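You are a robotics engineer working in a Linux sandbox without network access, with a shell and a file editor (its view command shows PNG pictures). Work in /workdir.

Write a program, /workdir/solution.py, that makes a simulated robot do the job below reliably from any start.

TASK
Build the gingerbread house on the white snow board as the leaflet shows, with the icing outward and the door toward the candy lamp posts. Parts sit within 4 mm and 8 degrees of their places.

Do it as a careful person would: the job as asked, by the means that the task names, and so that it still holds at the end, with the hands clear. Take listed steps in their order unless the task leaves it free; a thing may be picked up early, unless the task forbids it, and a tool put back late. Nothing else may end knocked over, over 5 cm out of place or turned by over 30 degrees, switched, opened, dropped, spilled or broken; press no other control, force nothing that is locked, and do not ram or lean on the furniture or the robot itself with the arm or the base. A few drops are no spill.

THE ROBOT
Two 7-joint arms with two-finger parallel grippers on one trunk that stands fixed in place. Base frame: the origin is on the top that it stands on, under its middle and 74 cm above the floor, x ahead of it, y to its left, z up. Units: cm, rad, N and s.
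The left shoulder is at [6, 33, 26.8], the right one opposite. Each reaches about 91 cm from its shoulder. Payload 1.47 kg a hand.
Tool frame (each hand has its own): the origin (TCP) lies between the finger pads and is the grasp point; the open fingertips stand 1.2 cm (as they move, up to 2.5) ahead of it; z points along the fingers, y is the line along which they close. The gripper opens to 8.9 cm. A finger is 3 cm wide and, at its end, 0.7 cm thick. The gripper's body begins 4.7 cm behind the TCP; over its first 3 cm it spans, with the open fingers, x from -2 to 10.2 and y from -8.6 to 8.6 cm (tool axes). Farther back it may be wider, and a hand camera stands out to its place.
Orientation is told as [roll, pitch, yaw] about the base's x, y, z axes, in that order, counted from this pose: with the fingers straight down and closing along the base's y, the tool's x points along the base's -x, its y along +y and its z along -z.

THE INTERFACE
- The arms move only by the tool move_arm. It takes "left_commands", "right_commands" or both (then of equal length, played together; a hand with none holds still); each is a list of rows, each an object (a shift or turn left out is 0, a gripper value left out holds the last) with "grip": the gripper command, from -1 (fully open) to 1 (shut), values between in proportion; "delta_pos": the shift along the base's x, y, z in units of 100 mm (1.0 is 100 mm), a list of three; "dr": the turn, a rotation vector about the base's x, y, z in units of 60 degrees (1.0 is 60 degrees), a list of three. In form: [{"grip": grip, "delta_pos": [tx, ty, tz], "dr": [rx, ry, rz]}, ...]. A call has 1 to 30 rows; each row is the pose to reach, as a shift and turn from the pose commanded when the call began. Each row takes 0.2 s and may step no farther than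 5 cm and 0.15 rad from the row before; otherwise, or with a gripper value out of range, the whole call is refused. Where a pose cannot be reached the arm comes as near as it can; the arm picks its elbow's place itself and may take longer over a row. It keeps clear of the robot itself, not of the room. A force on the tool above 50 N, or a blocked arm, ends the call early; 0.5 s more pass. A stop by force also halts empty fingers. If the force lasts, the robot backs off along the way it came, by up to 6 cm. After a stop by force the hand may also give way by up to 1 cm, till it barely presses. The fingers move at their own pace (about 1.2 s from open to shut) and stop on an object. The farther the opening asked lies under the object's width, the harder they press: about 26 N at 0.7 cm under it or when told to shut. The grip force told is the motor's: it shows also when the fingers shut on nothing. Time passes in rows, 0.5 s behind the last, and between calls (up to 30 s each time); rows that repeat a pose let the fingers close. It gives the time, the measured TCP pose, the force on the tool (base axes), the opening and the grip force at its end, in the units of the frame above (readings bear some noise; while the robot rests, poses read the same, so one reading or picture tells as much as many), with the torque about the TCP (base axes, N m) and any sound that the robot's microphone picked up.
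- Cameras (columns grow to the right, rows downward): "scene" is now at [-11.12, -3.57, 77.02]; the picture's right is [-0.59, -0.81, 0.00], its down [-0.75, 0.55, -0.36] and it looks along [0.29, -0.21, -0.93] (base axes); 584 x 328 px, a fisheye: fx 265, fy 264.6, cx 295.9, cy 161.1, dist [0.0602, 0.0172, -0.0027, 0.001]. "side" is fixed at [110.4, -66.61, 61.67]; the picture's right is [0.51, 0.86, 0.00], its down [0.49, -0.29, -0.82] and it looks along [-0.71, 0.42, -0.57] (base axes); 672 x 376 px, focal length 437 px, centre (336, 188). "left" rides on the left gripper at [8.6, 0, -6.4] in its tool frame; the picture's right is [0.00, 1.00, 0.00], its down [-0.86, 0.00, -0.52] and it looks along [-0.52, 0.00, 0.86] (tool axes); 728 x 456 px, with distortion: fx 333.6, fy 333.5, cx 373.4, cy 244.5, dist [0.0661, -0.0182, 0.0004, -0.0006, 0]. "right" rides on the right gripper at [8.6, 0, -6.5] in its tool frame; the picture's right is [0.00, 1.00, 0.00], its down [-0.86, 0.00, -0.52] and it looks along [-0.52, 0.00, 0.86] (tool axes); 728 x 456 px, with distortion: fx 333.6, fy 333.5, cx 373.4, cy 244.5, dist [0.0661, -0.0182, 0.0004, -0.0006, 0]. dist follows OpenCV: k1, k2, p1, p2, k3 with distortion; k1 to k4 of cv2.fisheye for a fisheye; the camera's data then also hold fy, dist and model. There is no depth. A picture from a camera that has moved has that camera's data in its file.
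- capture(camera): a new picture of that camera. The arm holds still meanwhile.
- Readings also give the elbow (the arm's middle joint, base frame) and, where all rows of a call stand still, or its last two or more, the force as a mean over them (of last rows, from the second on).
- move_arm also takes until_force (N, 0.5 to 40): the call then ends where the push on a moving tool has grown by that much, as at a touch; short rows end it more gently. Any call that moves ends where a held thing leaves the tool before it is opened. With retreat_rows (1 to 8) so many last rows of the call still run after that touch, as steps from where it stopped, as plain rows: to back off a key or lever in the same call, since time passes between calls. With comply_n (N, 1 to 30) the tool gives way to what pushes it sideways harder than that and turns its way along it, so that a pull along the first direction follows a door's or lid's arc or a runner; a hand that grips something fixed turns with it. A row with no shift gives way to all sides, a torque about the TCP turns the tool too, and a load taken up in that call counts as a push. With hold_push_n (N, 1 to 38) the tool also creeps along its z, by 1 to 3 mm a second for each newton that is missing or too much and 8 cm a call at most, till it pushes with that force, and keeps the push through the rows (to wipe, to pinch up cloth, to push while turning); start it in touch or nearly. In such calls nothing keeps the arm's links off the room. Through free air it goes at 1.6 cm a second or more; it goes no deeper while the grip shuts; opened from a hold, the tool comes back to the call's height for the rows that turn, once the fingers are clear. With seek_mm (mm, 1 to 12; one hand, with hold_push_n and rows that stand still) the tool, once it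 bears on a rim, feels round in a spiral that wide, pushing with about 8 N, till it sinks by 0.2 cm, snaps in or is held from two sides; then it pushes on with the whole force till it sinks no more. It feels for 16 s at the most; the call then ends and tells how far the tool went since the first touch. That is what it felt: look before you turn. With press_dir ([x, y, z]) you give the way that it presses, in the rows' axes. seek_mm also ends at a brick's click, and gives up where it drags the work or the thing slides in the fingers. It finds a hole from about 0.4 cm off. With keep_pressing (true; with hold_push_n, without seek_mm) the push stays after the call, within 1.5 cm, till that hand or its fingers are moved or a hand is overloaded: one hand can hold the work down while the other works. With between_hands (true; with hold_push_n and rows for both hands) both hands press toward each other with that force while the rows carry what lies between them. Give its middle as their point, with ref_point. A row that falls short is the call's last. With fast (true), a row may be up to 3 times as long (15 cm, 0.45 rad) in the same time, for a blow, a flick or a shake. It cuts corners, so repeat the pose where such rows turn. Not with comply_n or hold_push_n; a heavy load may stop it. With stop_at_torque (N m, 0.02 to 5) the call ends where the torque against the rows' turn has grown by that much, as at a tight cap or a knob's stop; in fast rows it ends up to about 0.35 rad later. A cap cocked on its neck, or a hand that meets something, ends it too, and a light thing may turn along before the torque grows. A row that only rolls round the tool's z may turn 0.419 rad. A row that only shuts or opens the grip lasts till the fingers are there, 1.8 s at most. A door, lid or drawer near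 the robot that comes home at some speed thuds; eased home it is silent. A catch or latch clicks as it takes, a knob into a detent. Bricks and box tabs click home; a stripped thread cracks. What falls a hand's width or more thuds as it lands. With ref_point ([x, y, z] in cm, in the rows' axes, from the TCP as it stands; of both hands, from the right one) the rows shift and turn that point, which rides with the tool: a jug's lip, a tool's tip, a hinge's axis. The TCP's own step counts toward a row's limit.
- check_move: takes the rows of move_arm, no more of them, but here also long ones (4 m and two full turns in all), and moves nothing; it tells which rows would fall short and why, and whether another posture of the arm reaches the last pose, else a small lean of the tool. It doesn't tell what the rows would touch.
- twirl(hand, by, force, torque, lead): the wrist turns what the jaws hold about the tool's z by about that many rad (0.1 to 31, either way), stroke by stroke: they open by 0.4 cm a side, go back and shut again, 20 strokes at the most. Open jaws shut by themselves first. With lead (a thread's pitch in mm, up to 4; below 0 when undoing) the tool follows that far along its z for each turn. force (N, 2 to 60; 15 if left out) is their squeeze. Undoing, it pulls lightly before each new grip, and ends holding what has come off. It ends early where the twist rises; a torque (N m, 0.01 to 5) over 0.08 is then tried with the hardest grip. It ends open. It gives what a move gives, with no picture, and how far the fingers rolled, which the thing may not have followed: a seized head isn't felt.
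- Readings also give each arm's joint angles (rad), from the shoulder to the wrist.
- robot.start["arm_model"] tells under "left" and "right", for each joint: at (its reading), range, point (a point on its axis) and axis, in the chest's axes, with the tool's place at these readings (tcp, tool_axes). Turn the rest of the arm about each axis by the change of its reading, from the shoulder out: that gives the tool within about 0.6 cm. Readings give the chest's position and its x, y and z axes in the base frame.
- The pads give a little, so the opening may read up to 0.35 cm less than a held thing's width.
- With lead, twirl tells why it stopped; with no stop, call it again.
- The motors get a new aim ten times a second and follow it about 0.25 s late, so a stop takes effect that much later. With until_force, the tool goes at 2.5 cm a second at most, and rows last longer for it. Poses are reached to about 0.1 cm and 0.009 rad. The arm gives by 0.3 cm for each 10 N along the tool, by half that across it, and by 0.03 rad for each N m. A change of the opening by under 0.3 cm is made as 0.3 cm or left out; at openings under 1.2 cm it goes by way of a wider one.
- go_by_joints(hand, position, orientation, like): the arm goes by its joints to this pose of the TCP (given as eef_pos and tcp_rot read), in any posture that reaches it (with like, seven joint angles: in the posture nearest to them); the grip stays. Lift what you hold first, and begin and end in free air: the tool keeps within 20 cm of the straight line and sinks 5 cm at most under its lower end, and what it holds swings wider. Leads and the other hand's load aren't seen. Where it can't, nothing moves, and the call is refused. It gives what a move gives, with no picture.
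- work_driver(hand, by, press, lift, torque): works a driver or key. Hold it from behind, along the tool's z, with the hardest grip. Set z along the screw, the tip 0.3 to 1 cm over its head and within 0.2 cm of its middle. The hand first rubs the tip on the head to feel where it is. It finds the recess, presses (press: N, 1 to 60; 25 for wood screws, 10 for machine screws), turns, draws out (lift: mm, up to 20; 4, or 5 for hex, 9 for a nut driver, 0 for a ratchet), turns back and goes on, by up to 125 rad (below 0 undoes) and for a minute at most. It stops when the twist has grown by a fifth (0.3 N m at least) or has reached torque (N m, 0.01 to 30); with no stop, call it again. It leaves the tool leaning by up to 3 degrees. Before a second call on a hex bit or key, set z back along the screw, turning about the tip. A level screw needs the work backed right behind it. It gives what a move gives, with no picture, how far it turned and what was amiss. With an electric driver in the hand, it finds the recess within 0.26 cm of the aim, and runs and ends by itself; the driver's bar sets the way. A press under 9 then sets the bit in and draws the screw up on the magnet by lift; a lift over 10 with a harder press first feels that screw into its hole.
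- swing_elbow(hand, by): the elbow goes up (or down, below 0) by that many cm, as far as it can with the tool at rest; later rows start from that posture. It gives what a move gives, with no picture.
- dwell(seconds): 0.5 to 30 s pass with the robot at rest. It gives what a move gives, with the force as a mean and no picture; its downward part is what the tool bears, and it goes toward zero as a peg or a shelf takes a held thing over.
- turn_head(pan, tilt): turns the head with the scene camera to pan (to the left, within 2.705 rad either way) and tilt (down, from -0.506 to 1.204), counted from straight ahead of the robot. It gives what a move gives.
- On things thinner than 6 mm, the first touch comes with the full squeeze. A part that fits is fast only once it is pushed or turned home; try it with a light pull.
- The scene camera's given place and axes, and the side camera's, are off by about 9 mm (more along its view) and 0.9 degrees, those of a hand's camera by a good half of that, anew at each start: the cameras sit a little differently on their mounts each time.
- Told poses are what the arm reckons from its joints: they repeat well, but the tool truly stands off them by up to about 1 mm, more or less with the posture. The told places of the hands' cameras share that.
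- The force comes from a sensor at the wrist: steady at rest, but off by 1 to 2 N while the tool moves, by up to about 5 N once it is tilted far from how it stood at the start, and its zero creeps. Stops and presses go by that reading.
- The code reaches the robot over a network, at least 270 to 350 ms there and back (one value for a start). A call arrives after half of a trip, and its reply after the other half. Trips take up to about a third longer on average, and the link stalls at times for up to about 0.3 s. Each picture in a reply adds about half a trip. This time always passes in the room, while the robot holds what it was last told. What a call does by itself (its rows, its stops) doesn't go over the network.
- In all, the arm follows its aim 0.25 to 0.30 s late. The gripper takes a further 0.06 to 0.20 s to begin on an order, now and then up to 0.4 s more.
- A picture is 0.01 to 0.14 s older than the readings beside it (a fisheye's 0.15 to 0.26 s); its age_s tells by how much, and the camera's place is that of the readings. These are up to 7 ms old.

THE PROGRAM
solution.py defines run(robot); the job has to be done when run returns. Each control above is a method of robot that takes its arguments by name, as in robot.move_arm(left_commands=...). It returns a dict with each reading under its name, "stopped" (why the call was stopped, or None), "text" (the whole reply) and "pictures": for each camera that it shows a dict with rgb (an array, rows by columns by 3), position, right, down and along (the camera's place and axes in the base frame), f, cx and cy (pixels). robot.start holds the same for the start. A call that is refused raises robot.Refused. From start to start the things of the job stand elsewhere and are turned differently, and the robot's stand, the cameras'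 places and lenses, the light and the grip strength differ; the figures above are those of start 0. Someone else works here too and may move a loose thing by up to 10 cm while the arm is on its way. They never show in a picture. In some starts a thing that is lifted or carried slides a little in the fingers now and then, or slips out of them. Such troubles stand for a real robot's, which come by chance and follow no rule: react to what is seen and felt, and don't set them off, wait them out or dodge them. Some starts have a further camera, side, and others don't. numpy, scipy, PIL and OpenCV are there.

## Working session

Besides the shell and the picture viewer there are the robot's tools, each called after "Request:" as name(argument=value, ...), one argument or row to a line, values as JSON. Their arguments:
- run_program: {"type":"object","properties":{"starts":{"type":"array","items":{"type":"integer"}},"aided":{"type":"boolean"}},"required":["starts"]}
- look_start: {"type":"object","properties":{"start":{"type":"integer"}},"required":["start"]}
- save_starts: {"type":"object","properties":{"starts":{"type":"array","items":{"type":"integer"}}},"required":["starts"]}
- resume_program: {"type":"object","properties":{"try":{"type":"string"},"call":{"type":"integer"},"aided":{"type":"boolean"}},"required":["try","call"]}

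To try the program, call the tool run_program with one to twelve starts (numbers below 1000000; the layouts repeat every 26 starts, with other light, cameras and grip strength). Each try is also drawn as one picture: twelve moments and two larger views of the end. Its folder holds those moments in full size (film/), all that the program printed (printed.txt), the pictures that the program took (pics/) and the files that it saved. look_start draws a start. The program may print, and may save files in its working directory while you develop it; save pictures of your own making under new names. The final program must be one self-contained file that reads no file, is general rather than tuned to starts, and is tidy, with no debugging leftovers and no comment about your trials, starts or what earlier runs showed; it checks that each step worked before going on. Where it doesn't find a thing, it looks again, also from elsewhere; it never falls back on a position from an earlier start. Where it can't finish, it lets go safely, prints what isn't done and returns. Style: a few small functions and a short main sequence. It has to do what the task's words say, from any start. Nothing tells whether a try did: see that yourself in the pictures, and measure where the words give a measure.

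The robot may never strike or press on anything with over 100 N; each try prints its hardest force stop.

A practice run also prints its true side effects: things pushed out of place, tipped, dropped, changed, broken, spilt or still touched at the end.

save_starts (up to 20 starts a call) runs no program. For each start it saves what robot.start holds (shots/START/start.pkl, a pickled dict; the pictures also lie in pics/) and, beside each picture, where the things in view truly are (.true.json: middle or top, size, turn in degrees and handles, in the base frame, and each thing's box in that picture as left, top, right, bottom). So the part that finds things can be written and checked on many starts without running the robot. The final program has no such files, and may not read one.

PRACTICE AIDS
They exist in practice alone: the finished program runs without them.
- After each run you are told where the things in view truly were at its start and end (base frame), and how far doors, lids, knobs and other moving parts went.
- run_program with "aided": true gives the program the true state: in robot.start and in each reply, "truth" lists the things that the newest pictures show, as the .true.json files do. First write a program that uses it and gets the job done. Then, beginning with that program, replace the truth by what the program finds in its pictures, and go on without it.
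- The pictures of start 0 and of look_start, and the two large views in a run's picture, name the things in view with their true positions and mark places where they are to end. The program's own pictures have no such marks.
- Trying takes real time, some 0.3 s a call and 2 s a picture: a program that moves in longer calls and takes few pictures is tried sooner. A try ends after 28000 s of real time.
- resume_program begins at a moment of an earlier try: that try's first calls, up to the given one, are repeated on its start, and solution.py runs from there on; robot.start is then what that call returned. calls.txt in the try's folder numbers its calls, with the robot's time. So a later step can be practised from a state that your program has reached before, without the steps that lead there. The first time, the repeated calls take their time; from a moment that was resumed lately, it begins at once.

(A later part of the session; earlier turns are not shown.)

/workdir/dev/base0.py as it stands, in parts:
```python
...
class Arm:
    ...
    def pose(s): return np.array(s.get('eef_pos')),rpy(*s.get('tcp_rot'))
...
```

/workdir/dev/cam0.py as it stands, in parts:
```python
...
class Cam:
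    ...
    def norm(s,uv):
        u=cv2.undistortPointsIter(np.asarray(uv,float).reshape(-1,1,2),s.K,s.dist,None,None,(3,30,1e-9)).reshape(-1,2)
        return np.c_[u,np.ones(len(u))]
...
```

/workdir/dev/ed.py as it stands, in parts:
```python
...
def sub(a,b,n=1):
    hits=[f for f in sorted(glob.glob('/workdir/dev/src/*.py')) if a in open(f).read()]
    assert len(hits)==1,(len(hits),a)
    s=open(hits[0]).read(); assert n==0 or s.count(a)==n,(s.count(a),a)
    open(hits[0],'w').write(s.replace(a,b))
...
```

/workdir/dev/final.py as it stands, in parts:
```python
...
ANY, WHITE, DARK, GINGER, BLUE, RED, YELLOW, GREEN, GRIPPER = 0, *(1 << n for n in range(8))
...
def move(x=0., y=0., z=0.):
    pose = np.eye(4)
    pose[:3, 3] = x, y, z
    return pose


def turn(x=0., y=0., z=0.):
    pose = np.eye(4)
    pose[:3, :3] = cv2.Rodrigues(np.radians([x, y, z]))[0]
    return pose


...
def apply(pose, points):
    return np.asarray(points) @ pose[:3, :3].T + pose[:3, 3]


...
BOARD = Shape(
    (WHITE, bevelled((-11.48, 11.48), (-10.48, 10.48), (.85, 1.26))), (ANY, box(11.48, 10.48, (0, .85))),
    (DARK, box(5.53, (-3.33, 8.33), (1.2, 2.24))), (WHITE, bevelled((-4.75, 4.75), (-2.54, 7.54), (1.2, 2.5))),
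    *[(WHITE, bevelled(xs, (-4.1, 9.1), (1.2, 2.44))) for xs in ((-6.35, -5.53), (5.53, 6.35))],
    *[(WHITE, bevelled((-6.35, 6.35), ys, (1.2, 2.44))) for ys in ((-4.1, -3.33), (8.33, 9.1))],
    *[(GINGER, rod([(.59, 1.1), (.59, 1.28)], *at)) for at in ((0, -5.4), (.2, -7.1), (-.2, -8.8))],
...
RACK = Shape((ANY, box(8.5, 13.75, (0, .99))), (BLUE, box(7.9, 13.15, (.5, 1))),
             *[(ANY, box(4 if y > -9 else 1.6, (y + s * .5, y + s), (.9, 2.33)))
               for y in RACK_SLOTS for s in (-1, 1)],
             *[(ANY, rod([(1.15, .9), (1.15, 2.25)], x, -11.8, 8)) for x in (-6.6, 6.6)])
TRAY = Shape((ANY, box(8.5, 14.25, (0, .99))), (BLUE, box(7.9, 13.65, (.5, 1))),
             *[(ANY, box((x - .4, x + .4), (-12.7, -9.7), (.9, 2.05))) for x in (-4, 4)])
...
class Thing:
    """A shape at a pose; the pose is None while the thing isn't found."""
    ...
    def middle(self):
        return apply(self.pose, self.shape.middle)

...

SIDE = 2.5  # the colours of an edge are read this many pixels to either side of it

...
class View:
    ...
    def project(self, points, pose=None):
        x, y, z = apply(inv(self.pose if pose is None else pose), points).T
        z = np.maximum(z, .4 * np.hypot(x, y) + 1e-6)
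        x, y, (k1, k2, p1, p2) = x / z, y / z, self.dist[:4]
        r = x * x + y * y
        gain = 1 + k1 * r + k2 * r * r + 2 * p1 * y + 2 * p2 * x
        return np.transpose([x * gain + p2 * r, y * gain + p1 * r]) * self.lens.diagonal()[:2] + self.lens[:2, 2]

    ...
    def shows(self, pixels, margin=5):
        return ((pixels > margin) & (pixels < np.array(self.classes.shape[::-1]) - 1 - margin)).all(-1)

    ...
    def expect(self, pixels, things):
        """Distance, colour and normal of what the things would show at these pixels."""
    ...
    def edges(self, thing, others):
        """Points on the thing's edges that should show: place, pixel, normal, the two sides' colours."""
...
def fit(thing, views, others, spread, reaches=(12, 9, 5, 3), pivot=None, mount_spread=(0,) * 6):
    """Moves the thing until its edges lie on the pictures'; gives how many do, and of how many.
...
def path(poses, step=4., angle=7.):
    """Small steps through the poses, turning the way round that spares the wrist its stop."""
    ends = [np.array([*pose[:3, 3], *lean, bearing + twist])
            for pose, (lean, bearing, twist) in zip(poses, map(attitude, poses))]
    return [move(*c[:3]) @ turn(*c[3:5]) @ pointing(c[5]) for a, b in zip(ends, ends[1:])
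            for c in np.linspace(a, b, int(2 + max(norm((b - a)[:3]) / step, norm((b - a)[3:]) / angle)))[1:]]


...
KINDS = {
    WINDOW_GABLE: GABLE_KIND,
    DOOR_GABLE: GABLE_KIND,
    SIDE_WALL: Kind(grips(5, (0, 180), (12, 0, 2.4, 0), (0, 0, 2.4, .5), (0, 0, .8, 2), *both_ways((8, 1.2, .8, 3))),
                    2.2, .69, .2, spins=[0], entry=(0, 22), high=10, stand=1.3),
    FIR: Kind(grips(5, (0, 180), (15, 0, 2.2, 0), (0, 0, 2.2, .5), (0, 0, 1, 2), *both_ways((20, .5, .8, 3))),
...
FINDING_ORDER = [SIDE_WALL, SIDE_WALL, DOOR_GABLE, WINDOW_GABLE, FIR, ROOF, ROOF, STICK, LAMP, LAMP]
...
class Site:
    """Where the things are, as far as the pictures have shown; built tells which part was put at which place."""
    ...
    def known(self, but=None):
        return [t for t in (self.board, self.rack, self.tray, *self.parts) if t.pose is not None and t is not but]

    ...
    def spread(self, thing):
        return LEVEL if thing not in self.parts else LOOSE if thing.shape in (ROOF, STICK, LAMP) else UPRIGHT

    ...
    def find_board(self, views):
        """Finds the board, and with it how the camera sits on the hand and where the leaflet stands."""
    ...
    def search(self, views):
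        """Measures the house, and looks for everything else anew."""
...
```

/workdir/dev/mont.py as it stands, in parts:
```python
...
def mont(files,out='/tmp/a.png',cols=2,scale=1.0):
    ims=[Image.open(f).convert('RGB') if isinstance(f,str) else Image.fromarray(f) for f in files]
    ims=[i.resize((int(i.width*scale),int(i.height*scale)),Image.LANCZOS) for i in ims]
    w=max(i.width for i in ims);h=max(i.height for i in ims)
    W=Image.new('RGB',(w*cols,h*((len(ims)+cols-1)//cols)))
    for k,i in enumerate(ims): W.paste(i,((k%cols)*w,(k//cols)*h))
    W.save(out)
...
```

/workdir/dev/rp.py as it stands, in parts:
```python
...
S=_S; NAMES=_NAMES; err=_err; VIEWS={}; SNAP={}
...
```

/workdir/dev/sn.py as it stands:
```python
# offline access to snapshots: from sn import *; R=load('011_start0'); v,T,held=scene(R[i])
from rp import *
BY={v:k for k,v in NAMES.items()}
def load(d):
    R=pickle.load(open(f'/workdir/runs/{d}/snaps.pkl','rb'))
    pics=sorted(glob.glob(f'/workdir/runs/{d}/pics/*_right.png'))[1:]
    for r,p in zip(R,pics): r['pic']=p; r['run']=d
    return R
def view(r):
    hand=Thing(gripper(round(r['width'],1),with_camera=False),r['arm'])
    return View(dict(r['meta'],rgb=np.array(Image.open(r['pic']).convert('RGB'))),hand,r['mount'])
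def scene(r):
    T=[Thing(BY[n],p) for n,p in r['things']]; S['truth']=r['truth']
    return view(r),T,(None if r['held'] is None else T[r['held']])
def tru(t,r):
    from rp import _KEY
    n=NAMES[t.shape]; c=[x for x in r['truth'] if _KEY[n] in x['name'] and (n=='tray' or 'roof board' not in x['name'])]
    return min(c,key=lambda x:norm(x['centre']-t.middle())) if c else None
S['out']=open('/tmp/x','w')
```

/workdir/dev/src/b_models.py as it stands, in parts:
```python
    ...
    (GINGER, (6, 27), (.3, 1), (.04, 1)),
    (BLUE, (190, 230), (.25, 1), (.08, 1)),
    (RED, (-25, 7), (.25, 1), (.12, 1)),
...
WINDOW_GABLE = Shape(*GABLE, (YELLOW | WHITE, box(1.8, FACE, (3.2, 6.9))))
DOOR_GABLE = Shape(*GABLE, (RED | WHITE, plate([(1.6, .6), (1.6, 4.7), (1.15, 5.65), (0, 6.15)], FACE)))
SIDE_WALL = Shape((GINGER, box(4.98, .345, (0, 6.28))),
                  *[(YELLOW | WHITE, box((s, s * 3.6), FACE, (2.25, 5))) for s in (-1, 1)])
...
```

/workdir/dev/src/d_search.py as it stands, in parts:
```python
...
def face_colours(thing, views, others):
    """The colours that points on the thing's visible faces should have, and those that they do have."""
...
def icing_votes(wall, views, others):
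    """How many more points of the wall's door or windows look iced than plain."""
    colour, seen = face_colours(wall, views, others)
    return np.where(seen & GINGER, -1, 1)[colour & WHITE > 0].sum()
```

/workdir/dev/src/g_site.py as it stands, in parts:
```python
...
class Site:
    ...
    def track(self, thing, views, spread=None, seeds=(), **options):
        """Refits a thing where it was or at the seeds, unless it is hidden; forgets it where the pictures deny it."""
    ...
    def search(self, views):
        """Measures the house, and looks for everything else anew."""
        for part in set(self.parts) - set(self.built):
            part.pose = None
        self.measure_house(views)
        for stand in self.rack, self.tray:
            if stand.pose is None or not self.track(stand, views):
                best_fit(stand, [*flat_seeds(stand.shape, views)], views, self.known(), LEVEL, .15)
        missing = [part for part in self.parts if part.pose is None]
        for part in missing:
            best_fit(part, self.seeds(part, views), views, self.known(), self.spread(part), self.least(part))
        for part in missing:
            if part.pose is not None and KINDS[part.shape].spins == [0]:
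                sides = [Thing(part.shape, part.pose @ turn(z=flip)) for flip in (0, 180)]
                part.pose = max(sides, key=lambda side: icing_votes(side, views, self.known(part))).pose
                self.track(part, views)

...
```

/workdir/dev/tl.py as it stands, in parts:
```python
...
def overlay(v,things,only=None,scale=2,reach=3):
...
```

```bash
cd /workdir/dev; cat > ds.py <<'E'
# first-survey data set
from sn import *
def runs():
    out=[]
    for d in sorted(glob.glob('/workdir/runs/*/snaps.pkl')):
        n=d.split('/')[-2]
        if n[:3] in ('017','022','023','024') or n[:3]>'024' or n in('021_start0','021_start101'):
            R=pickle.load(open(d,'rb'))
            if R and len(R)>=7 and R[0]['n']<8 and not R[0]['things']: out.append(n)
    return out
def first(d):
    R=load(d)[:7]; T={}
    for r in R:
        for t in r['truth']: T[t['name'],tuple(np.round(t['centre']))]=t
    S['truth']=list(T.values())
    return [view(r) for r in R]
E
cat > t7.py <<'E'
from ds import *
import time
os.makedirs('/tmp/sites',exist_ok=True)
for d in runs()[int(sys.argv[1])::2]:
    V=first(d); s=Site(); t0=time.time(); s.find_board(V); s.search(V); out=[]
    for t in (s.board,s.rack,s.tray,*s.parts):
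        if t.pose is None: out.append(NAMES[t.shape]+':None'); continue
        h,e=fit(Thing(t.shape,t.pose),V,s.known(t),s.spread(t),(3,))
        c=tru(t,dict(truth=S['truth'])); dd=norm((t.middle()-c['centre'])[:2]) if c else 0
        out.append(f'{NAMES[t.shape][:2]} {100*h//e}'+(f' !{dd:.1f}' if dd>.25 else ''))
    pickle.dump((s.mount,[t.pose for t in (s.board,s.rack,s.tray,*s.parts)],S['truth'],[np.array(f.shape.edges[:,0]) for f in s.fixtures[1:]]),open(f'/tmp/sites/{d}.pkl','wb'))
    sys.stdout.write(f"{d} L{int(d.split('start')[1])%26} "+' '.join(out)+f' {time.time()-t0:.0f}s\n')
E
export OMP_NUM_THREADS=1 OPENBLAS_NUM_THREADS=1; (python3 t7.py 0 > /tmp/o0 2>&1 & python3 t7.py 1 > /tmp/o1 2>&1; wait); sort /tmp/o0 /tmp/o1
```

```text
021_start0 L0 bo 93 ra 74 tr 87 si 71 si 75 do 73 wi 66 fi 42 ro 70 ro 71 st 68 la 81 la 88 9s
021_start101 L23 bo 95 ra 74 tr 80 si 69 si 70 do 71 wi 63 fi 42 ro 71 ro 65 st 61 la 71 la 70 9s
022_start260 L0 bo 96 ra 78 tr 87 si 72 si 73 do 74 wi 71 fi 47 ro 80 ro 78 st 74 la 76 la 74 9s
022_start261 L1 bo 95 ra 75 tr 82 si 71 si 73 do 71 wi 67 fi 43 ro 76 ro 67 st 75 la 75 la 75 9s
022_start262 L2 bo 91 ra 79 tr 88 si 74 si 77 do 74 wi 66 fi 74 ro 83 ro 72 st 82 la 91 la 71 9s
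022_start263 L3 bo 97 ra 70 tr 73 si 64 si 69 do 69 wi 63 fi 38 ro 67 ro 62 st 61 la 70 la 60 9s
022_start265 L5 bo 96 ra 69 tr 74 si 64 si 68 do 66 wi 68 fi 35 ro 67 ro 70 st 68 la 70 la 77 8s
022_start266 L6 bo 95 ra 75 tr 86 si 75 si 75 do 75 wi 70 fi 40 ro 68 ro 75 st 73 la 69 la 78 9s
022_start267 L7 bo 94 ra 66 tr 71 si 65 si 71 do 68 wi 67 fi 40 ro 74 ro 67 st 61 la 60 la 82 9s
022_start270 L10 bo 96 ra 68 tr 75 si 69 si 67 do 69 wi 65 fi 38 ro 67 ro 58 st 61 la 71 la 68 9s
022_start273 L13 bo 93 ra 73 tr 88 si 74 si 77 do 71 wi 74 fi 45 ro 72 ro 70 st 77 la 81 la 87 8s
022_start275 L15 bo 92 ra 70 tr 68 si 68 si 69 do 70 wi 68 fi 41 ro 62 ro 65 st 60 la 81 la 57 8s
022_start281 L21 bo 95 ra 74 tr 85 si 73 si 57 do 70 wi 65 fi 40 ro 69 ro 69 st 73 la 69 la 84 8s
022_start284 L24 bo 95 ra 77 tr 87 si 75 si 75 do 76 wi 71 fi 52 ro 79 ro 74 st 73 la 81 la 72 9s
023_start286 L0 bo 96 ra 59 tr 62 !0.3 si 68 si 67 do 64 wi 64 fi 36 ro 60 !0.3 ro 59 st 48 !0.3 la 75 la 73 8s
023_start291 L5 bo 97 ra 61 tr 54 si 58 si 64 do 65 wi 60 fi 34 ro 60 ro 53 st 40 la 67 la 75 9s
023_start296 L10 bo 96 rack:None tr 37 side:None side:None door:None window:None fir:None ro 63 ro 50 st 29 la 55 la 46 5s
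023_start299 L13 bo 95 ra 76 tr 86 si 74 si 74 do 73 wi 69 fi 44 ro 66 ro 69 st 74 la 78 la 77 9s
023_start301 L15 bo 95 ra 73 tr 81 si 65 si 73 do 71 wi 67 fi 41 ro 70 ro 72 st 68 la 73 la 64 8s
023_start310 L24 bo 95 ra 73 tr 81 si 76 si 74 do 70 wi 71 fi 40 ro 66 ro 71 st 66 la 80 la 73 8s
024_start398 L8 bo 92 ra 81 tr 89 si 77 si 75 do 75 wi 74 fi 49 ro 80 ro 81 st 79 la 87 la 85 8s
024_start399 L9 bo 96 ra 72 tr 81 si 74 si 77 do 70 wi 68 fi 40 ro 66 ro 71 st 71 la 80 la 72 8s
024_start401 L11 bo 92 ra 69 tr 75 si 70 si 72 do 66 wi 68 fi 39 ro 63 ro 63 st 57 la 74 lamp:None 7s
024_start402 L12 bo 96 ra 58 tr 57 si 64 si 68 do 63 wi 61 fi 35 ro 63 ro 55 st 48 la 53 la 69 9s
024_start404 L14 bo 94 ra 76 tr 83 si 76 si 75 do 73 wi 70 fi 49 ro 72 ro 72 st 75 la 77 la 83 9s
024_start406 L16 bo 97 ra 67 tr 77 si 76 si 75 do 68 wi 66 fi 37 ro 65 ro 69 st 65 la 64 la 81 8s
024_start407 L17 bo 94 ra 76 tr 86 si 75 si 77 do 73 wi 73 fi 42 ro 75 ro 66 st 77 la 80 la 77 8s
024_start408 L18 bo 96 ra 73 tr 84 si 69 si 70 do 70 wi 69 fi 41 ro 79 ro 72 st 67 la 80 la 67 9s
024_start409 L19 bo 95 ra 77 tr 87 si 78 si 65 do 76 wi 65 fi 46 ro 65 ro 69 st 76 la 73 la 85 8s
024_start410 L20 bo 96 ra 77 tr 87 si 67 si 74 do 73 wi 67 fi 40 ro 75 ro 77 st 79 la 71 la 66 9s
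024_start412 L22 bo 96 ra 75 tr 84 si 74 si 76 do 73 wi 71 fi 45 ro 67 ro 72 st 78 la 80 la 86 8s
024_start413 L23 bo 94 ra 76 tr 84 si 70 si 69 do 70 wi 63 fi 38 ro 72 ro 73 st 67 la 74 la 69 9s
```

```bash
cd /workdir/dev; cat > /tmp/a1.py <<'E'
import sys; sys.path.insert(0,'/workdir/dev')
from ds import *
R=load('023_start296'); v,T,h=scene(R[14]); V=first('023_start296'); s=Site(); s.find_board(V)
def cls(v):
    im=np.zeros(v.rgb.shape,np.uint8)
    for c,col in ((WHITE,(255,255,255)),(DARK,(60,60,60)),(GINGER,(160,80,30)),(BLUE,(0,0,255)),(RED,(255,0,0)),(YELLOW,(255,255,0)),(GREEN,(0,255,0))): im[v.classes&c>0]=col
    return im
a=overlay(V[3],T,None,2)[:600,300:1100]; b=cv2.resize(cls(V[3]),None,fx=2,fy=2,interpolation=0)[:600,300:1100]
mont([a,b],'/tmp/a.png',2)
hsv=cv2.cvtColor(V[3].rgb,cv2.COLOR_RGB2HSV)
for p in ((330,200),(420,120),(300,90)): sys.stdout.write(str(hsv[p[1],p[0]])+'\n')
E
python3 /tmp/a1.py
```

```text
[209.17   0.3    0.31]
[30.37  0.45  0.73]
[209.47   0.32   0.37]
```

View /tmp/a.png

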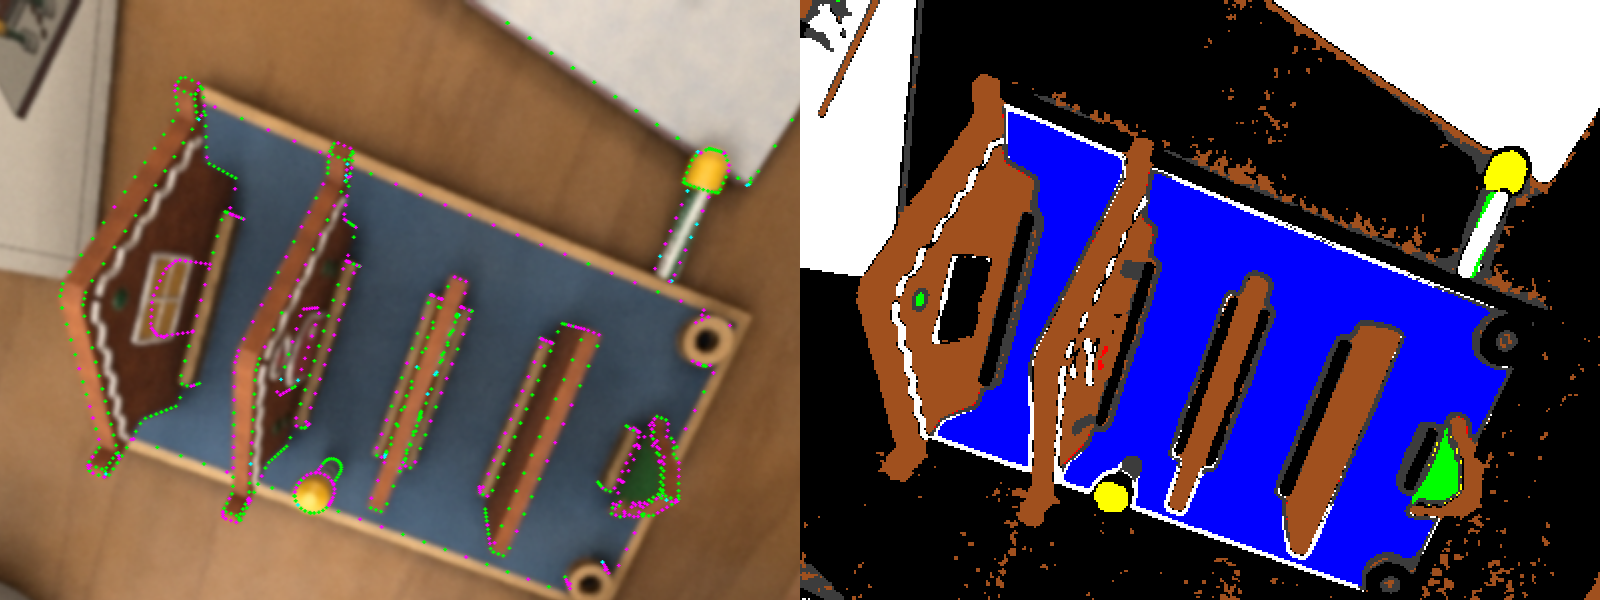

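```bash
cd /workdir/dev; cat > t8.py <<'E'
from ds import *
import colorsys
def hsv(c): 
    h,s,v=colorsys.rgb_to_hsv(*c); return f'{(h*360+60)%360-60:4.0f} {s:.2f} {v:.2f}'
def sample(V,T,t,pts):
    out=[]
    for v in V:
        P=apply(t.pose,pts); px=v.project(P); ok=v.shows(px); d=v.expect(px,T)[0]
        ok&=abs(d-norm(P-v.pose[:3,3],axis=1))<.15; q=px[ok].round().astype(int); out+=list(v.rgb[q[:,1],q[:,0]])
    return np.array(out)
rng=np.random.default_rng(0); U=lambda a,b:rng.uniform(a,b,(60,3))
rows={}
for d in runs():
    m,P,tr,_=pickle.load(open(f'/tmp/sites/{d}.pkl','rb')); V=first(d)
    for v in V: v.pose=v.told@m
    T=[Thing(s,p) for s,p in zip([BOARD,RACK,TRAY]+FINDING_ORDER,P)]
    if '296' in d:
        T[1].pose=move(23.5,-18); T[5].pose=move(23.5,-12.4,1); T[6].pose=move(23.5,-6.8,1)
    K=[t for t in T if t.pose is not None]
    w=np.median(sample(V,K,T[0],U((-4,-2,2.5),(4,7,2.5))),0)
    C=dict(blue=sample(V,K,T[1],U((-7,-10,1),(7,12,1))),door=sample(V,K,T[5],U((-.9,-.4,1.5),(.9,-.4,4.5))),
      win=sample(V,K,T[6],np.vstack([U((.5,-.4,3.7),(1.2,-.4,4.6)),U((-1.2,-.4,5.5),(-.5,-.4,6.4))])),gin=sample(V,K,T[5],U((2.3,-.345,2.5),(4.5,-.345,4))))
    g=w.mean()/w; 
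    sys.stdout.write(f"{d[9:]:4}w {w.mean():.2f} {w[0]/w[1]:.2f} {w[2]/w[1]:.2f} |"+' |'.join(hsv(np.median(c,0))+' >'+hsv(np.median(c,0)*g)[:9] for c in C.values())+'\n')
E
python3 t8.py
```

```text
0   w 0.99 0.99 1.00 | 211 0.37 0.44 > 211 0.36 |  -5 0.61 0.35 >  -5 0.62 |  39 0.63 0.59 >  39 0.63 |  20 0.62 0.25 >  20 0.62
101 w 0.93 1.00 0.98 | 210 0.36 0.40 > 211 0.37 |  -5 0.66 0.29 >  -5 0.66 |  44 0.61 0.49 >  44 0.60 |  21 0.66 0.22 >  21 0.65
260 w 0.79 0.98 0.99 | 210 0.39 0.36 > 212 0.38 |  -6 0.68 0.25 >  -6 0.69 |  39 0.66 0.45 >  38 0.66 |  23 0.66 0.18 >  22 0.66
261 w 0.92 1.00 0.99 | 212 0.36 0.39 > 213 0.37 |  -4 0.65 0.30 >  -5 0.65 |  36 0.67 0.50 >  36 0.67 |  20 0.64 0.22 >  20 0.64
262 w 1.00 1.00 1.00 | 209 0.39 0.47 > 209 0.39 |  -4 0.59 0.35 >  -4 0.59 |  41 0.76 0.58 >  41 0.76 |  23 0.60 0.25 >  23 0.60
263 w 0.93 1.00 0.98 | 210 0.34 0.39 > 211 0.36 |  -4 0.62 0.35 >  -5 0.61 |  37 0.60 0.56 >  37 0.59 |  22 0.62 0.24 >  21 0.61
265 w 0.78 1.02 0.96 | 211 0.33 0.34 > 213 0.37 |  -3 0.67 0.26 >  -4 0.66 |  36 0.66 0.46 >  37 0.64 |  22 0.69 0.18 >  21 0.68
266 w 0.88 0.99 1.00 | 210 0.38 0.40 > 211 0.38 |  -5 0.67 0.31 >  -5 0.67 |  38 0.64 0.56 >  38 0.64 |  20 0.64 0.21 >  20 0.64
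267 w 0.96 1.01 0.94 | 208 0.31 0.38 > 213 0.36 |  -2 0.67 0.34 >  -4 0.66 |  35 0.68 0.53 >  35 0.65 |  23 0.68 0.23 >  22 0.66
270 w 0.86 1.00 0.98 | 211 0.35 0.38 > 213 0.35 |  -3 0.70 0.30 >  -4 0.70 |  36 0.60 0.53 >  35 0.59 |  22 0.64 0.22 >  22 0.63
273 w 0.97 0.97 0.99 | 209 0.41 0.42 > 212 0.39 |  -4 0.62 0.30 >  -4 0.64 |  38 0.66 0.53 >  36 0.67 |  22 0.62 0.22 >  21 0.62
275 w 0.95 0.99 1.00 | 210 0.38 0.41 > 211 0.38 |  -7 0.62 0.36 >  -7 0.62 |  36 0.61 0.55 >  35 0.61 |  20 0.62 0.25 >  19 0.63
281 w 0.88 1.00 0.98 | 211 0.36 0.38 > 212 0.38 |  -4 0.65 0.30 >  -5 0.65 |  36 0.61 0.48 >  36 0.60 |  21 0.66 0.21 >  21 0.65
284 w 0.99 0.97 1.00 | 208 0.40 0.44 > 210 0.38 |  -6 0.61 0.35 >  -6 0.63 |  41 0.67 0.57 >  38 0.68 |  22 0.62 0.25 >  20 0.63
286 w 0.88 1.01 0.98 | 210 0.35 0.40 > 211 0.37 |  -4 0.66 0.31 >  -5 0.66 |  37 0.61 0.58 >  37 0.60 |  23 0.62 0.22 >  23 0.61
291 w 0.82 1.03 0.96 | 208 0.33 0.32 > 210 0.37 |  -3 0.72 0.26 >  -5 0.71 |  35 0.66 0.45 >  36 0.63 |  21 0.69 0.19 >  21 0.66
296 w 0.91 1.05 0.95 | 207 0.23 0.33 > 210 0.30 |  -0 0.67 0.29 >  -2 0.65 |  33 0.67 0.54 >  35 0.63 |  21 0.68 0.21 >  21 0.64
299 w 0.99 1.00 1.00 | 210 0.38 0.41 > 210 0.38 |  -3 0.64 0.35 >  -3 0.64 |  37 0.65 0.58 >  37 0.65 |  22 0.61 0.25 >  22 0.61
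301 w 0.90 1.00 0.98 | 210 0.35 0.39 > 212 0.37 |  -4 0.63 0.33 >  -5 0.64 |  38 0.64 0.53 >  38 0.63 |  22 0.64 0.22 >  21 0.64
310 w 0.93 0.99 0.98 | 209 0.38 0.40 > 211 0.38 |  -3 0.66 0.29 >  -4 0.67 |  37 0.63 0.48 >  36 0.63 |  22 0.66 0.19 >  21 0.65
398 w 0.98 0.96 1.00 | 210 0.40 0.42 > 212 0.38 |  -6 0.58 0.30 >  -6 0.60 |  39 0.60 0.50 >  37 0.62 |  23 0.55 0.22 >  21 0.57
399 w 0.94 0.99 0.98 | 209 0.36 0.39 > 211 0.37 |  -4 0.65 0.30 >  -5 0.66 |  37 0.66 0.54 >  37 0.66 |  22 0.65 0.22 >  21 0.64
401 w 1.00 1.00 1.00 | 210 0.34 0.48 > 210 0.34 |  -5 0.65 0.40 >  -5 0.65 |  34 0.65 0.65 >  34 0.65 |  21 0.65 0.28 >  21 0.65
402 w 0.95 1.03 0.97 | 212 0.32 0.39 > 213 0.36 |  -3 0.67 0.33 >  -4 0.66 |  40 0.63 0.52 >  41 0.62 |  20 0.65 0.22 >  20 0.63
404 w 0.87 0.96 1.00 | 209 0.40 0.36 > 211 0.38 |  -5 0.64 0.27 >  -5 0.65 |  39 0.63 0.48 >  36 0.65 |  23 0.62 0.19 >  21 0.64
406 w 0.86 0.99 0.97 | 208 0.35 0.35 > 211 0.37 |  -3 0.64 0.26 >  -5 0.64 |  39 0.66 0.46 >  38 0.65 |  22 0.68 0.18 >  21 0.67
407 w 0.91 0.96 1.01 | 209 0.41 0.45 > 211 0.38 |  -7 0.67 0.31 >  -7 0.68 |  37 0.62 0.54 >  35 0.63 |  21 0.57 0.23 >  20 0.59
408 w 0.85 1.00 0.97 | 206 0.34 0.32 > 209 0.35 |  -2 0.73 0.28 >  -3 0.73 |  38 0.68 0.51 >  38 0.67 |  23 0.67 0.19 >  22 0.67
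409 w 0.93 0.98 0.99 | 208 0.38 0.40 > 209 0.37 |  -5 0.61 0.35 >  -5 0.62 |  39 0.63 0.56 >  37 0.63 |  23 0.62 0.24 >  22 0.63
410 w 0.88 1.00 1.00 | 213 0.37 0.38 > 213 0.37 |  -4 0.64 0.30 >  -4 0.64 |  38 0.67 0.49 >  38 0.67 |  21 0.63 0.21 >  21 0.63
412 w 0.83 0.97 0.99 | 210 0.40 0.35 > 212 0.39 |  -5 0.64 0.28 >  -6 0.65 |  37 0.63 0.45 >  35 0.64 |  23 0.62 0.18 >  22 0.63
413 w 0.92 1.01 1.00 | 212 0.35 0.42 > 212 0.36 |  -4 0.63 0.33 >  -5 0.63 |  36 0.65 0.54 >  36 0.65 |  19 0.64 0.24 >  19 0.63
```

```bash
cd /workdir/dev; cp -r src src_023; cat ed.py; python3 - <<'E'
from ed import *
sub('d_search.py','''    """How many more points of the wall's door or windows look iced than plain."""
    colour, seen = face_colours(wall, views, others)
    return np.where(seen & GINGER, -1, 1)[colour & WHITE > 0].sum()''','''    """How many more points of the wall's door or windows look right than wrong."""
    colour, seen = face_colours(wall, views, others)
    return np.where(seen & (GINGER | RED) & ~colour, -1, 1)[colour & WHITE > 0].sum()''')
sub('g_site.py','''        for part in missing:
            if part.pose is not None and KINDS[part.shape].spins == [0]:
                sides = [Thing(part.shape, part.pose @ turn(z=flip)) for flip in (0, 180)]
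                part.pose = max(sides, key=lambda side: icing_votes(side, views, self.known(part))).pose
                self.track(part, views)
''','''        for shapes in (WINDOW_GABLE, DOOR_GABLE), (SIDE_WALL,):
            self.sort_by_icing([part for part in missing if part.shape in shapes and part.pose is not None], views)

    def sort_by_icing(self, walls, views):
        """Swaps and turns walls of the same outline so that their icing agrees best with the pictures."""
        def votes(poses):
            stand_ins = [Thing(wall.shape, pose) for wall, pose in zip(walls, poses)]
            things = stand_ins + [thing for thing in self.known() if thing not in walls]
            return sum(icing_votes(wall, views, [t for t in things if t is not wall]) for wall in stand_ins)

        choices = [poses for order in itertools.permutations(wall.pose for wall in walls)
                   for poses in itertools.product(*[(pose, pose @ turn(z=180)) for pose in order])]
        for wall, wall.pose in zip(walls, max(choices, key=votes)):
            pass
        for wall in walls:
            self.track(wall, views)
''')
sub('g_site.py','''        for wall, wall.pose in zip(walls, max(choices, key=votes)):
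            pass
        for wall in walls:
            self.track(wall, views)
''','''        for wall, pose in zip(walls, max(choices, key=votes)):
            wall.pose = pose
            self.track(wall, views)
''')
sub('b_models.py','(BLUE, (190, 230), (.25, 1), (.08, 1))','(BLUE, (185, 240), (.15, 1), (.08, 1))')
E
cat > t9.py <<'E'
from ds import *
import rp,time
for d in ['023_start296','023_start291','024_start402','024_start398','024_start401']:
  for side,blur in ((2.5,.7),(3,.7),(2.5,.5)):
    rp.SIDE=side
    V=first(d); s=Site(); t0=time.time(); s.find_board(V); s.search(V); out=[]
    for t in (s.board,s.rack,s.tray,*s.parts):
        if t.pose is None: out.append(NAMES[t.shape]+':None'); continue
        h,e=fit(Thing(t.shape,t.pose),V,s.known(t),s.spread(t),(3,))
        c=tru(t,dict(truth=S['truth'])); dd=norm((t.middle()-c['centre'])[:2]) if c else 0
        out.append(f'{NAMES[t.shape][:2]} {100*h//e}'+(f' !{dd:.1f}' if dd>.25 else ''))
    sys.stdout.write(f"{d} {side} "+' '.join(out)+f' {time.time()-t0:.0f}s\n')
    if side==3: break
E
OMP_NUM_THREADS=1 python3 t9.py
```

```text
import glob
def sub(a,b,n=1):
    hits=[f for f in sorted(glob.glob('/workdir/dev/src/*.py')) if a in open(f).read()]
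    assert len(hits)==1,(len(hits),a)
    s=open(hits[0]).read(); assert n==0 or s.count(a)==n,(s.count(a),a)
    open(hits[0],'w').write(s.replace(a,b))
def between(a,z,b):
    hits=[f for f in sorted(glob.glob('/workdir/dev/src/*.py')) if a in open(f).read()]
    assert len(hits)==1,(len(hits),a)
    s=open(hits[0]).read(); i=s.index(a); j=s.index(z,i+1) if z else len(s)
    open(hits[0],'w').write(s[:i]+b+s[j:])
023_start296 2.5 bo 96 rack:None tr 37 side:None side:None door:None window:None fir:None ro 63 ro 50 st 29 la 55 la 46 5s
023_start296 3 bo 96 ra 60 tr 61 si 61 si 64 do 58 wi 59 fi 34 ro 62 ro 65 st 38 la 65 la 57 8s
023_start291 2.5 bo 97 ra 61 tr 54 si 58 si 64 do 65 wi 60 fi 34 ro 60 ro 53 st 40 la 67 la 75 8s
023_start291 3 bo 96 ra 74 tr 70 si 65 si 68 do 66 wi 59 fi 36 ro 65 ro 65 st 46 la 70 la 75 8s
024_start402 2.5 bo 96 ra 58 tr 57 si 64 si 68 do 63 wi 61 fi 35 ro 63 ro 55 st 48 la 53 la 69 8s
024_start402 3 bo 97 ra 73 tr 74 si 64 si 69 do 68 wi 59 fi 39 ro 65 ro 62 st 57 la 60 la 73 8s
024_start398 2.5 bo 92 ra 81 tr 89 si 77 si 75 do 75 wi 74 fi 49 ro 80 ro 81 st 79 la 87 la 85 8s
024_start398 3 bo 92 ra 84 tr 91 si 72 si 74 do 75 wi 72 fi 51 ro 82 ro 79 st 81 la 89 la 87 8s
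024_start401 2.5 bo 92 ra 69 tr 75 si 70 si 72 do 66 wi 68 fi 39 ro 63 ro 63 st 57 la 74 lamp:None 7s
024_start401 3 bo 94 ra 79 tr 82 si 73 si 72 do 67 wi 67 fi 43 ro 71 ro 65 st 61 la 84 lamp:None 7sTraceback (most recent call last):
  File "<stdin>", line 2, in <module>
  File "/workdir/dev/ed.py", line 4, in sub
    assert len(hits)==1,(len(hits),a)
           ^^^^^^^^^^^^
AssertionError: (0, 'd_search.py')
```

```bash
cd /workdir/dev; python3 - <<'E'
from ed import *
sub('''    """How many more points of the wall's door or windows look iced than plain."""
    colour, seen = face_colours(wall, views, others)
    return np.where(seen & GINGER, -1, 1)[colour & WHITE > 0].sum()''','''    """How many more points of the wall's door or windows look right than wrong."""
    colour, seen = face_colours(wall, views, others)
    return np.where(seen & (GINGER | RED) & ~colour, -1, 1)[colour & WHITE > 0].sum()''')
sub('''        for part in missing:
            if part.pose is not None and KINDS[part.shape].spins == [0]:
                sides = [Thing(part.shape, part.pose @ turn(z=flip)) for flip in (0, 180)]
                part.pose = max(sides, key=lambda side: icing_votes(side, views, self.known(part))).pose
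                self.track(part, views)
''','''        for shapes in (WINDOW_GABLE, DOOR_GABLE), (SIDE_WALL,):
            self.sort_by_icing([part for part in missing if part.shape in shapes and part.pose is not None], views)

    def sort_by_icing(self, walls, views):
        """Swaps and turns walls of the same outline so that their icing agrees best with the pictures."""
        def votes(poses):
            stand_ins = [Thing(wall.shape, pose) for wall, pose in zip(walls, poses)]
            things = stand_ins + [thing for thing in self.known() if thing not in walls]
            return sum(icing_votes(wall, views, [t for t in things if t is not wall]) for wall in stand_ins)

        choices = [poses for order in itertools.permutations(wall.pose for wall in walls)
                   for poses in itertools.product(*[(pose, pose @ turn(z=180)) for pose in order])]
        for wall, pose in zip(walls, max(choices, key=votes)):
            wall.pose = pose
        for wall in walls:
            self.track(wall, views)
''')
sub('(BLUE, (190, 230), (.25, 1), (.08, 1))','(BLUE, (185, 240), (.15, 1), (.08, 1))')
sub('SIDE = 2.5  #','SIDE = 3  #')
E
cat > t7.py <<'E'
from ds import *
import time
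os.makedirs('/tmp/sites',exist_ok=True)
for d in runs()[int(sys.argv[1])::2]:
    V=first(d); s=Site(); t0=time.time(); s.find_board(V); s.search(V); out=[]
    for t in (s.board,s.rack,s.tray,*s.parts):
        if t.pose is None: out.append(NAMES[t.shape]+':None'); continue
        h,e=fit(Thing(t.shape,t.pose),V,s.known(t),s.spread(t),(3,))
        c=tru(t,dict(truth=S['truth'])); dd=norm((t.middle()-c['centre'])[:2]) if c else 0
        x=''
        if t.shape in (SIDE_WALL,DOOR_GABLE,WINDOW_GABLE):
            O=s.known(t); alt=[Thing(t.shape,t.pose@turn(z=180))]+[Thing(sh,t.pose) for sh in (DOOR_GABLE,WINDOW_GABLE) if t.shape is not SIDE_WALL and sh is not t.shape]
            x=f"[{icing_votes(t,V,O)}/{'/'.join(str(icing_votes(a,V,O)) for a in alt)}]"+(' FLIP' if t.pose[0,0]<0 else '')
        out.append(f'{NAMES[t.shape][:2]} {100*h//e}'+x+(f' !{dd:.1f}' if dd>.25 else ''))
    pickle.dump((s.mount,[t.pose for t in (s.board,s.rack,s.tray,*s.parts)],S['truth'],[np.array(f.shape.edges[:,0]) for f in s.fixtures[1:]]),open(f'/tmp/sites/{d}.pkl','wb'))
    sys.stdout.write(f"{d[9:]} "+' '.join(out)+f' {time.time()-t0:.0f}s\n')
E
export OMP_NUM_THREADS=1 OPENBLAS_NUM_THREADS=1; (python3 t7.py 0 > /tmp/o0 2>&1 & python3 t7.py 1 > /tmp/o1 2>&1; wait); sort /tmp/o0 /tmp/o1
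```

```text
0 bo 95 ra 83 tr 91 si 71[28/-28] si 75[33/-41] do 74[36/-16/-27] wi 67[53/0/32] fi 45 ro 71 ro 75 st 77 la 83 la 85 8s
101 bo 94 ra 83 tr 88 si 70[33/-25] si 72[33/-41] do 73[27/-18/-32] wi 64[55/0/32] fi 45 ro 74 ro 75 st 73 la 89 la 75 9s
260 bo 97 ra 85 tr 90 si 71[35/-36] si 72[29/-39] do 77[37/-16/-36] wi 71[48/0/23] fi 49 ro 85 ro 83 st 81 la 77 la 74 8s
261 bo 96 ra 83 tr 88 si 74[32/-38] si 72[27/-47] do 72[24/-17/-32] wi 65[49/0/28] fi 46 ro 75 ro 77 st 82 la 88 la 77 9s
262 bo 90 ra 82 tr 91 si 73[36/-38] si 79[29/-38] do 75[40/-16/-22] wi 66[52/-14/34] fi 82 ro 76 ro 79 st 87 la 94 la 68 9s
263 bo 97 ra 81 tr 87 si 70[33/-41] si 73[30/-47] do 73[22/-18/-24] wi 63[47/0/31] fi 41 ro 74 ro 74 st 69 la 76 la 62 9s
265 bo 97 ra 83 tr 86 si 70[31/-32] si 72[24/-34] do 67[12/-13/-34] wi 65[46/0/20] fi 38 ro 76 ro 78 st 78 la 74 la 77 8s
266 bo 96 ra 83 tr 88 si 73[30/-38] si 75[26/-47] do 77[28/-16/-26] wi 66[43/0/28] fi 45 ro 73 ro 75 st 80 la 76 la 81 10s
267 bo 95 ra 81 tr 85 si 72[34/-39] si 73[29/-47] do 73[-8/-18/-44] wi 69[42/0/23] fi 43 ro 77 ro 81 st 75 la 71 la 89 9s
270 bo 97 ra 80 tr 88 si 74[33/-38] si 72[29/-47] do 69[20/-18/-26] wi 62[44/0/29] fi 45 ro 72 ro 72 st 72 la 73 la 75 8s
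273 bo 94 ra 83 tr 89 si 78[31/-40] si 77[29/-40] do 72[32/-9/-26] wi 72[45/0/26] fi 47 ro 75 ro 69 st 84 la 81 la 88 8s
275 bo 93 ra 80 tr 79 si 73[32/-36] si 74[33/-44] do 72[38/-15/-30] wi 64[46/0/28] fi 46 ro 71 ro 71 st 67 la 82 la 66 9s
281 bo 94 ra 80 tr 89 si 73[31/-41] si 59[29/-42] do 71[26/-19/-32] wi 62[52/0/35] fi 43 ro 76 ro 73 st 81 la 76 la 87 9s
284 bo 95 ra 83 tr 89 si 76[34/-40] si 75[32/-41] do 74[31/-13/-28] wi 70[44/0/26] fi 55 ro 79 ro 81 st 78 la 84 la 76 9s
286 bo 96 ra 81 tr 86 !0.3 si 74[26/-40] si 70[23/-44] do 66[17/-13/-30] wi 65[43/0/24] fi 42 ro 73 ro 74 !0.3 st 64 !0.3 la 80 la 78 8s
291 bo 96 ra 81 tr 85 si 68[30/-39] si 71[24/-44] do 70[2/-18/-44] wi 61[44/0/22] fi 38 ro 72 ro 69 st 60 la 70 la 75 8s
296 bo 96 ra 76 tr 80 si 67[21/-24] si 70[23/-41] do 65[-6/-16/-40] wi 61[41/0/17] fi 36 ro 73 ro 74 st 50 la 66 la 62 8s
299 bo 95 ra 81 tr 90 si 74[32/-38] si 74[29/-38] do 77[21/-16/-32] wi 69[48/0/32] fi 48 ro 74 ro 69 st 81 la 78 la 77 9s
301 bo 94 ra 82 tr 88 si 71[30/-38] si 73[33/-47] do 71[22/-16/-22] wi 64[46/0/28] fi 43 ro 78 ro 78 st 74 la 76 la 50 !1.8 8s
310 bo 97 ra 80 tr 89 si 76[33/-38] si 74[31/-44] do 74[25/-14/-27] wi 67[43/0/28] fi 42 ro 75 ro 74 st 73 la 82 la 77 8s
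398 bo 92 ra 86 tr 91 si 73[32/-40] si 74[26/-41] do 76[46/-14/-20] wi 72[45/0/26] fi 53 ro 83 ro 79 st 83 la 90 la 87 8s
399 bo 97 ra 84 tr 87 si 73[34/-30] si 76[28/-39] do 71[28/-16/-24] wi 64[46/0/31] fi 43 ro 74 ro 77 st 77 la 90 la 77 8s
401 bo 94 ra 83 tr 88 si 75[28/-26] si 73[30/-31] do 68[18/-15/-30] wi 67[54/0/28] fi 44 ro 75 ro 69 st 69 la 86 lamp:None 7s
402 bo 97 ra 79 tr 85 si 66[17/-30] si 73[19/-44] do 68[14/-16/-36] wi 59[50/0/22] fi 41 ro 71 ro 70 st 72 la 65 la 73 9s
404 bo 95 ra 84 tr 87 si 75[36/-39] si 75[29/-42] do 77[37/-18/-25] wi 69[42/0/27] fi 51 ro 77 ro 76 st 81 la 85 la 83 9s
406 bo 96 ra 80 tr 85 si 73[33/-38] si 74[28/-44] do 70[16/-16/-31] wi 65[46/0/33] fi 39 ro 75 ro 77 st 72 la 78 la 88 10s
407 bo 95 ra 81 tr 88 si 77[31/-40] si 78[29/-41] do 73[34/-11/-17] wi 70[45/0/30] fi 46 ro 71 ro 79 st 84 la 85 la 78 9s
408 bo 96 ra 82 tr 89 si 70[31/-36] si 70[30/-44] do 73[11/-16/-34] wi 65[46/0/25] fi 42 ro 80 ro 81 st 74 la 85 la 70 10s
409 bo 94 ra 83 tr 90 si 64[39/-41] si 76[24/-33] do 76[26/-17/-19] wi 67[33/0/24] fi 57 ro 74 ro 70 st 82 la 88 la 88 9s
410 bo 97 ra 83 tr 89 si 69[34/-30] si 74[23/-41] do 77[26/-16/-36] wi 67[39/0/26] fi 43 ro 80 ro 79 st 80 la 74 la 72 10s
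412 bo 95 ra 82 tr 89 si 75[35/-39] si 75[31/-39] do 74[31/-14/-24] wi 67[44/0/30] fi 46 ro 74 ro 75 st 83 la 92 la 89 10s
413 bo 94 ra 83 tr 89 si 72[28/-38] si 72[23/-37] do 70[25/-16/-23] wi 61[50/0/36] fi 42 ro 80 ro 78 st 78 la 89 la 72 10s
```

```bash
cd /workdir/dev; python3 - <<'E'
from ed import *
sub('''    """How many more points of the wall's door or windows look right than wrong."""''','''    """How much the pictures speak for the wall's door or windows; blur makes iced points look plain, too."""''')
sub("& ~colour, -1, 1)[colour","& ~colour, -1, 3)[colour")
E
cat > /tmp/a1.py <<'E'
import sys; sys.path.insert(0,'/workdir/dev')
from ds import *
ims=[]
for d in ('024_start401','023_start301','024_start413'):
    R=load(d)
    ims+=[np.array(Image.open(R[i]['pic']).convert('RGB')) for i in (2,3)]
mont(ims,'/tmp/a.png',2)
E
python3 /tmp/a1.py; cat /tmp/q8.py; cat /tmp/q9.py
```

```text
import sys; sys.path.insert(0,'/workdir/dev')
from sn import *
import builtins; print=builtins.print
S['out']=sys.stdout
class A:
    def can_follow(s,*p): return True
for s in 260,265,270,273,275,284:
    R=load(f'022_start{s}'); T=scene(R[-1])[1]; F=Thing(FIXTURES,np.eye(4))
    L=[t for t in T if t.shape is LAMP and t.middle()[2]<2 and t.middle()[0]>20]
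    if s==275: L.append(Thing(LAMP,move(12.2,-23.9,.7)@turn(z=182)@turn(y=86)@move(z=-2.75))); T=[t for t in T if t.middle()[0]>15]
    for P in L:
        O=[F]+[t for t in T if t is not P]; print('==',s)
        for stage in range(3):
            settle(P)
            for k,spot in enumerate(SPOTS):
                S['out']=open('/tmp/x','w'); c=plan(A(),P,FALLEN,T[2].pose@spot,O)
                if c: print(k,open('/tmp/x').read().strip()[7:]); P.pose=T[2].pose@spot; break
            if k<2: break
import sys; sys.path.insert(0,'/workdir/dev')
from sn import *
import builtins; print=builtins.print
def why(P,kind,place,O,only=None):
    N=['fix']+[NAMES[t.shape] for t in O[1:]]
    def gaps(poses,things,N): 
        G=np.array([[Thing(gripper(kind.opening),q).gap(t) for t in things] for q in poses]).min(0); return [(N[i],round(float(G[i]),2)) for i in np.flatnonzero(G<.45)]
    for n,(g,d) in enumerate(kind.grips):
        p=P.pose@g; q=place@g
        if strain(p)<np.inf and (only is None or only(g)): print(n,f'rel {angle_of(-g[2,2]):.0f} pick lean {norm(attitude(p)[0]):.0f} tw {attitude(p)[2]:.0f} strain {strain(p):.1f}',gaps([p@move(z=-.4),standoff(p),standoff(p,5)],O+[P],N+['self']),f'| put {strain(q):.1f} sp {spare_reach(q):.1f}',gaps([q@move(z=-.4),standoff(q,3)],O,N) if strain(q)<np.inf else '')
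if __name__=='__main__':
    F=Thing(FIXTURES,np.eye(4))
    T=scene(load('022_start284')[-1])[1]; P=[t for t in T if t.shape is LAMP and t.middle()[2]<2][0]; O=[F]+[t for t in T if t is not P]
    P.pose=T[2].pose@SPOTS[3]; why(P,FALLEN,T[2].pose@SPOTS[0],O,lambda g:-g[2,2]>.3)
    T=scene(load('022_start260')[-1])[1]; P=[t for t in T if t.shape is LAMP and t.middle()[2]<2][0]; O=[F]+[t for t in T if t is not P]
    print(); settle(P); why(P,FALLEN,T[2].pose@SPOTS[3],O)
    R=[r for r in load('022_start262') if r['n']>300][0]; T=scene(R)[1]; P=[t for t in T if t.shape is FIR][0]; O=[F]+[t for t in T if t is not P]
    print(); why(P,KINDS[FIR],T[0].pose@STEPS[9].place,O)
```

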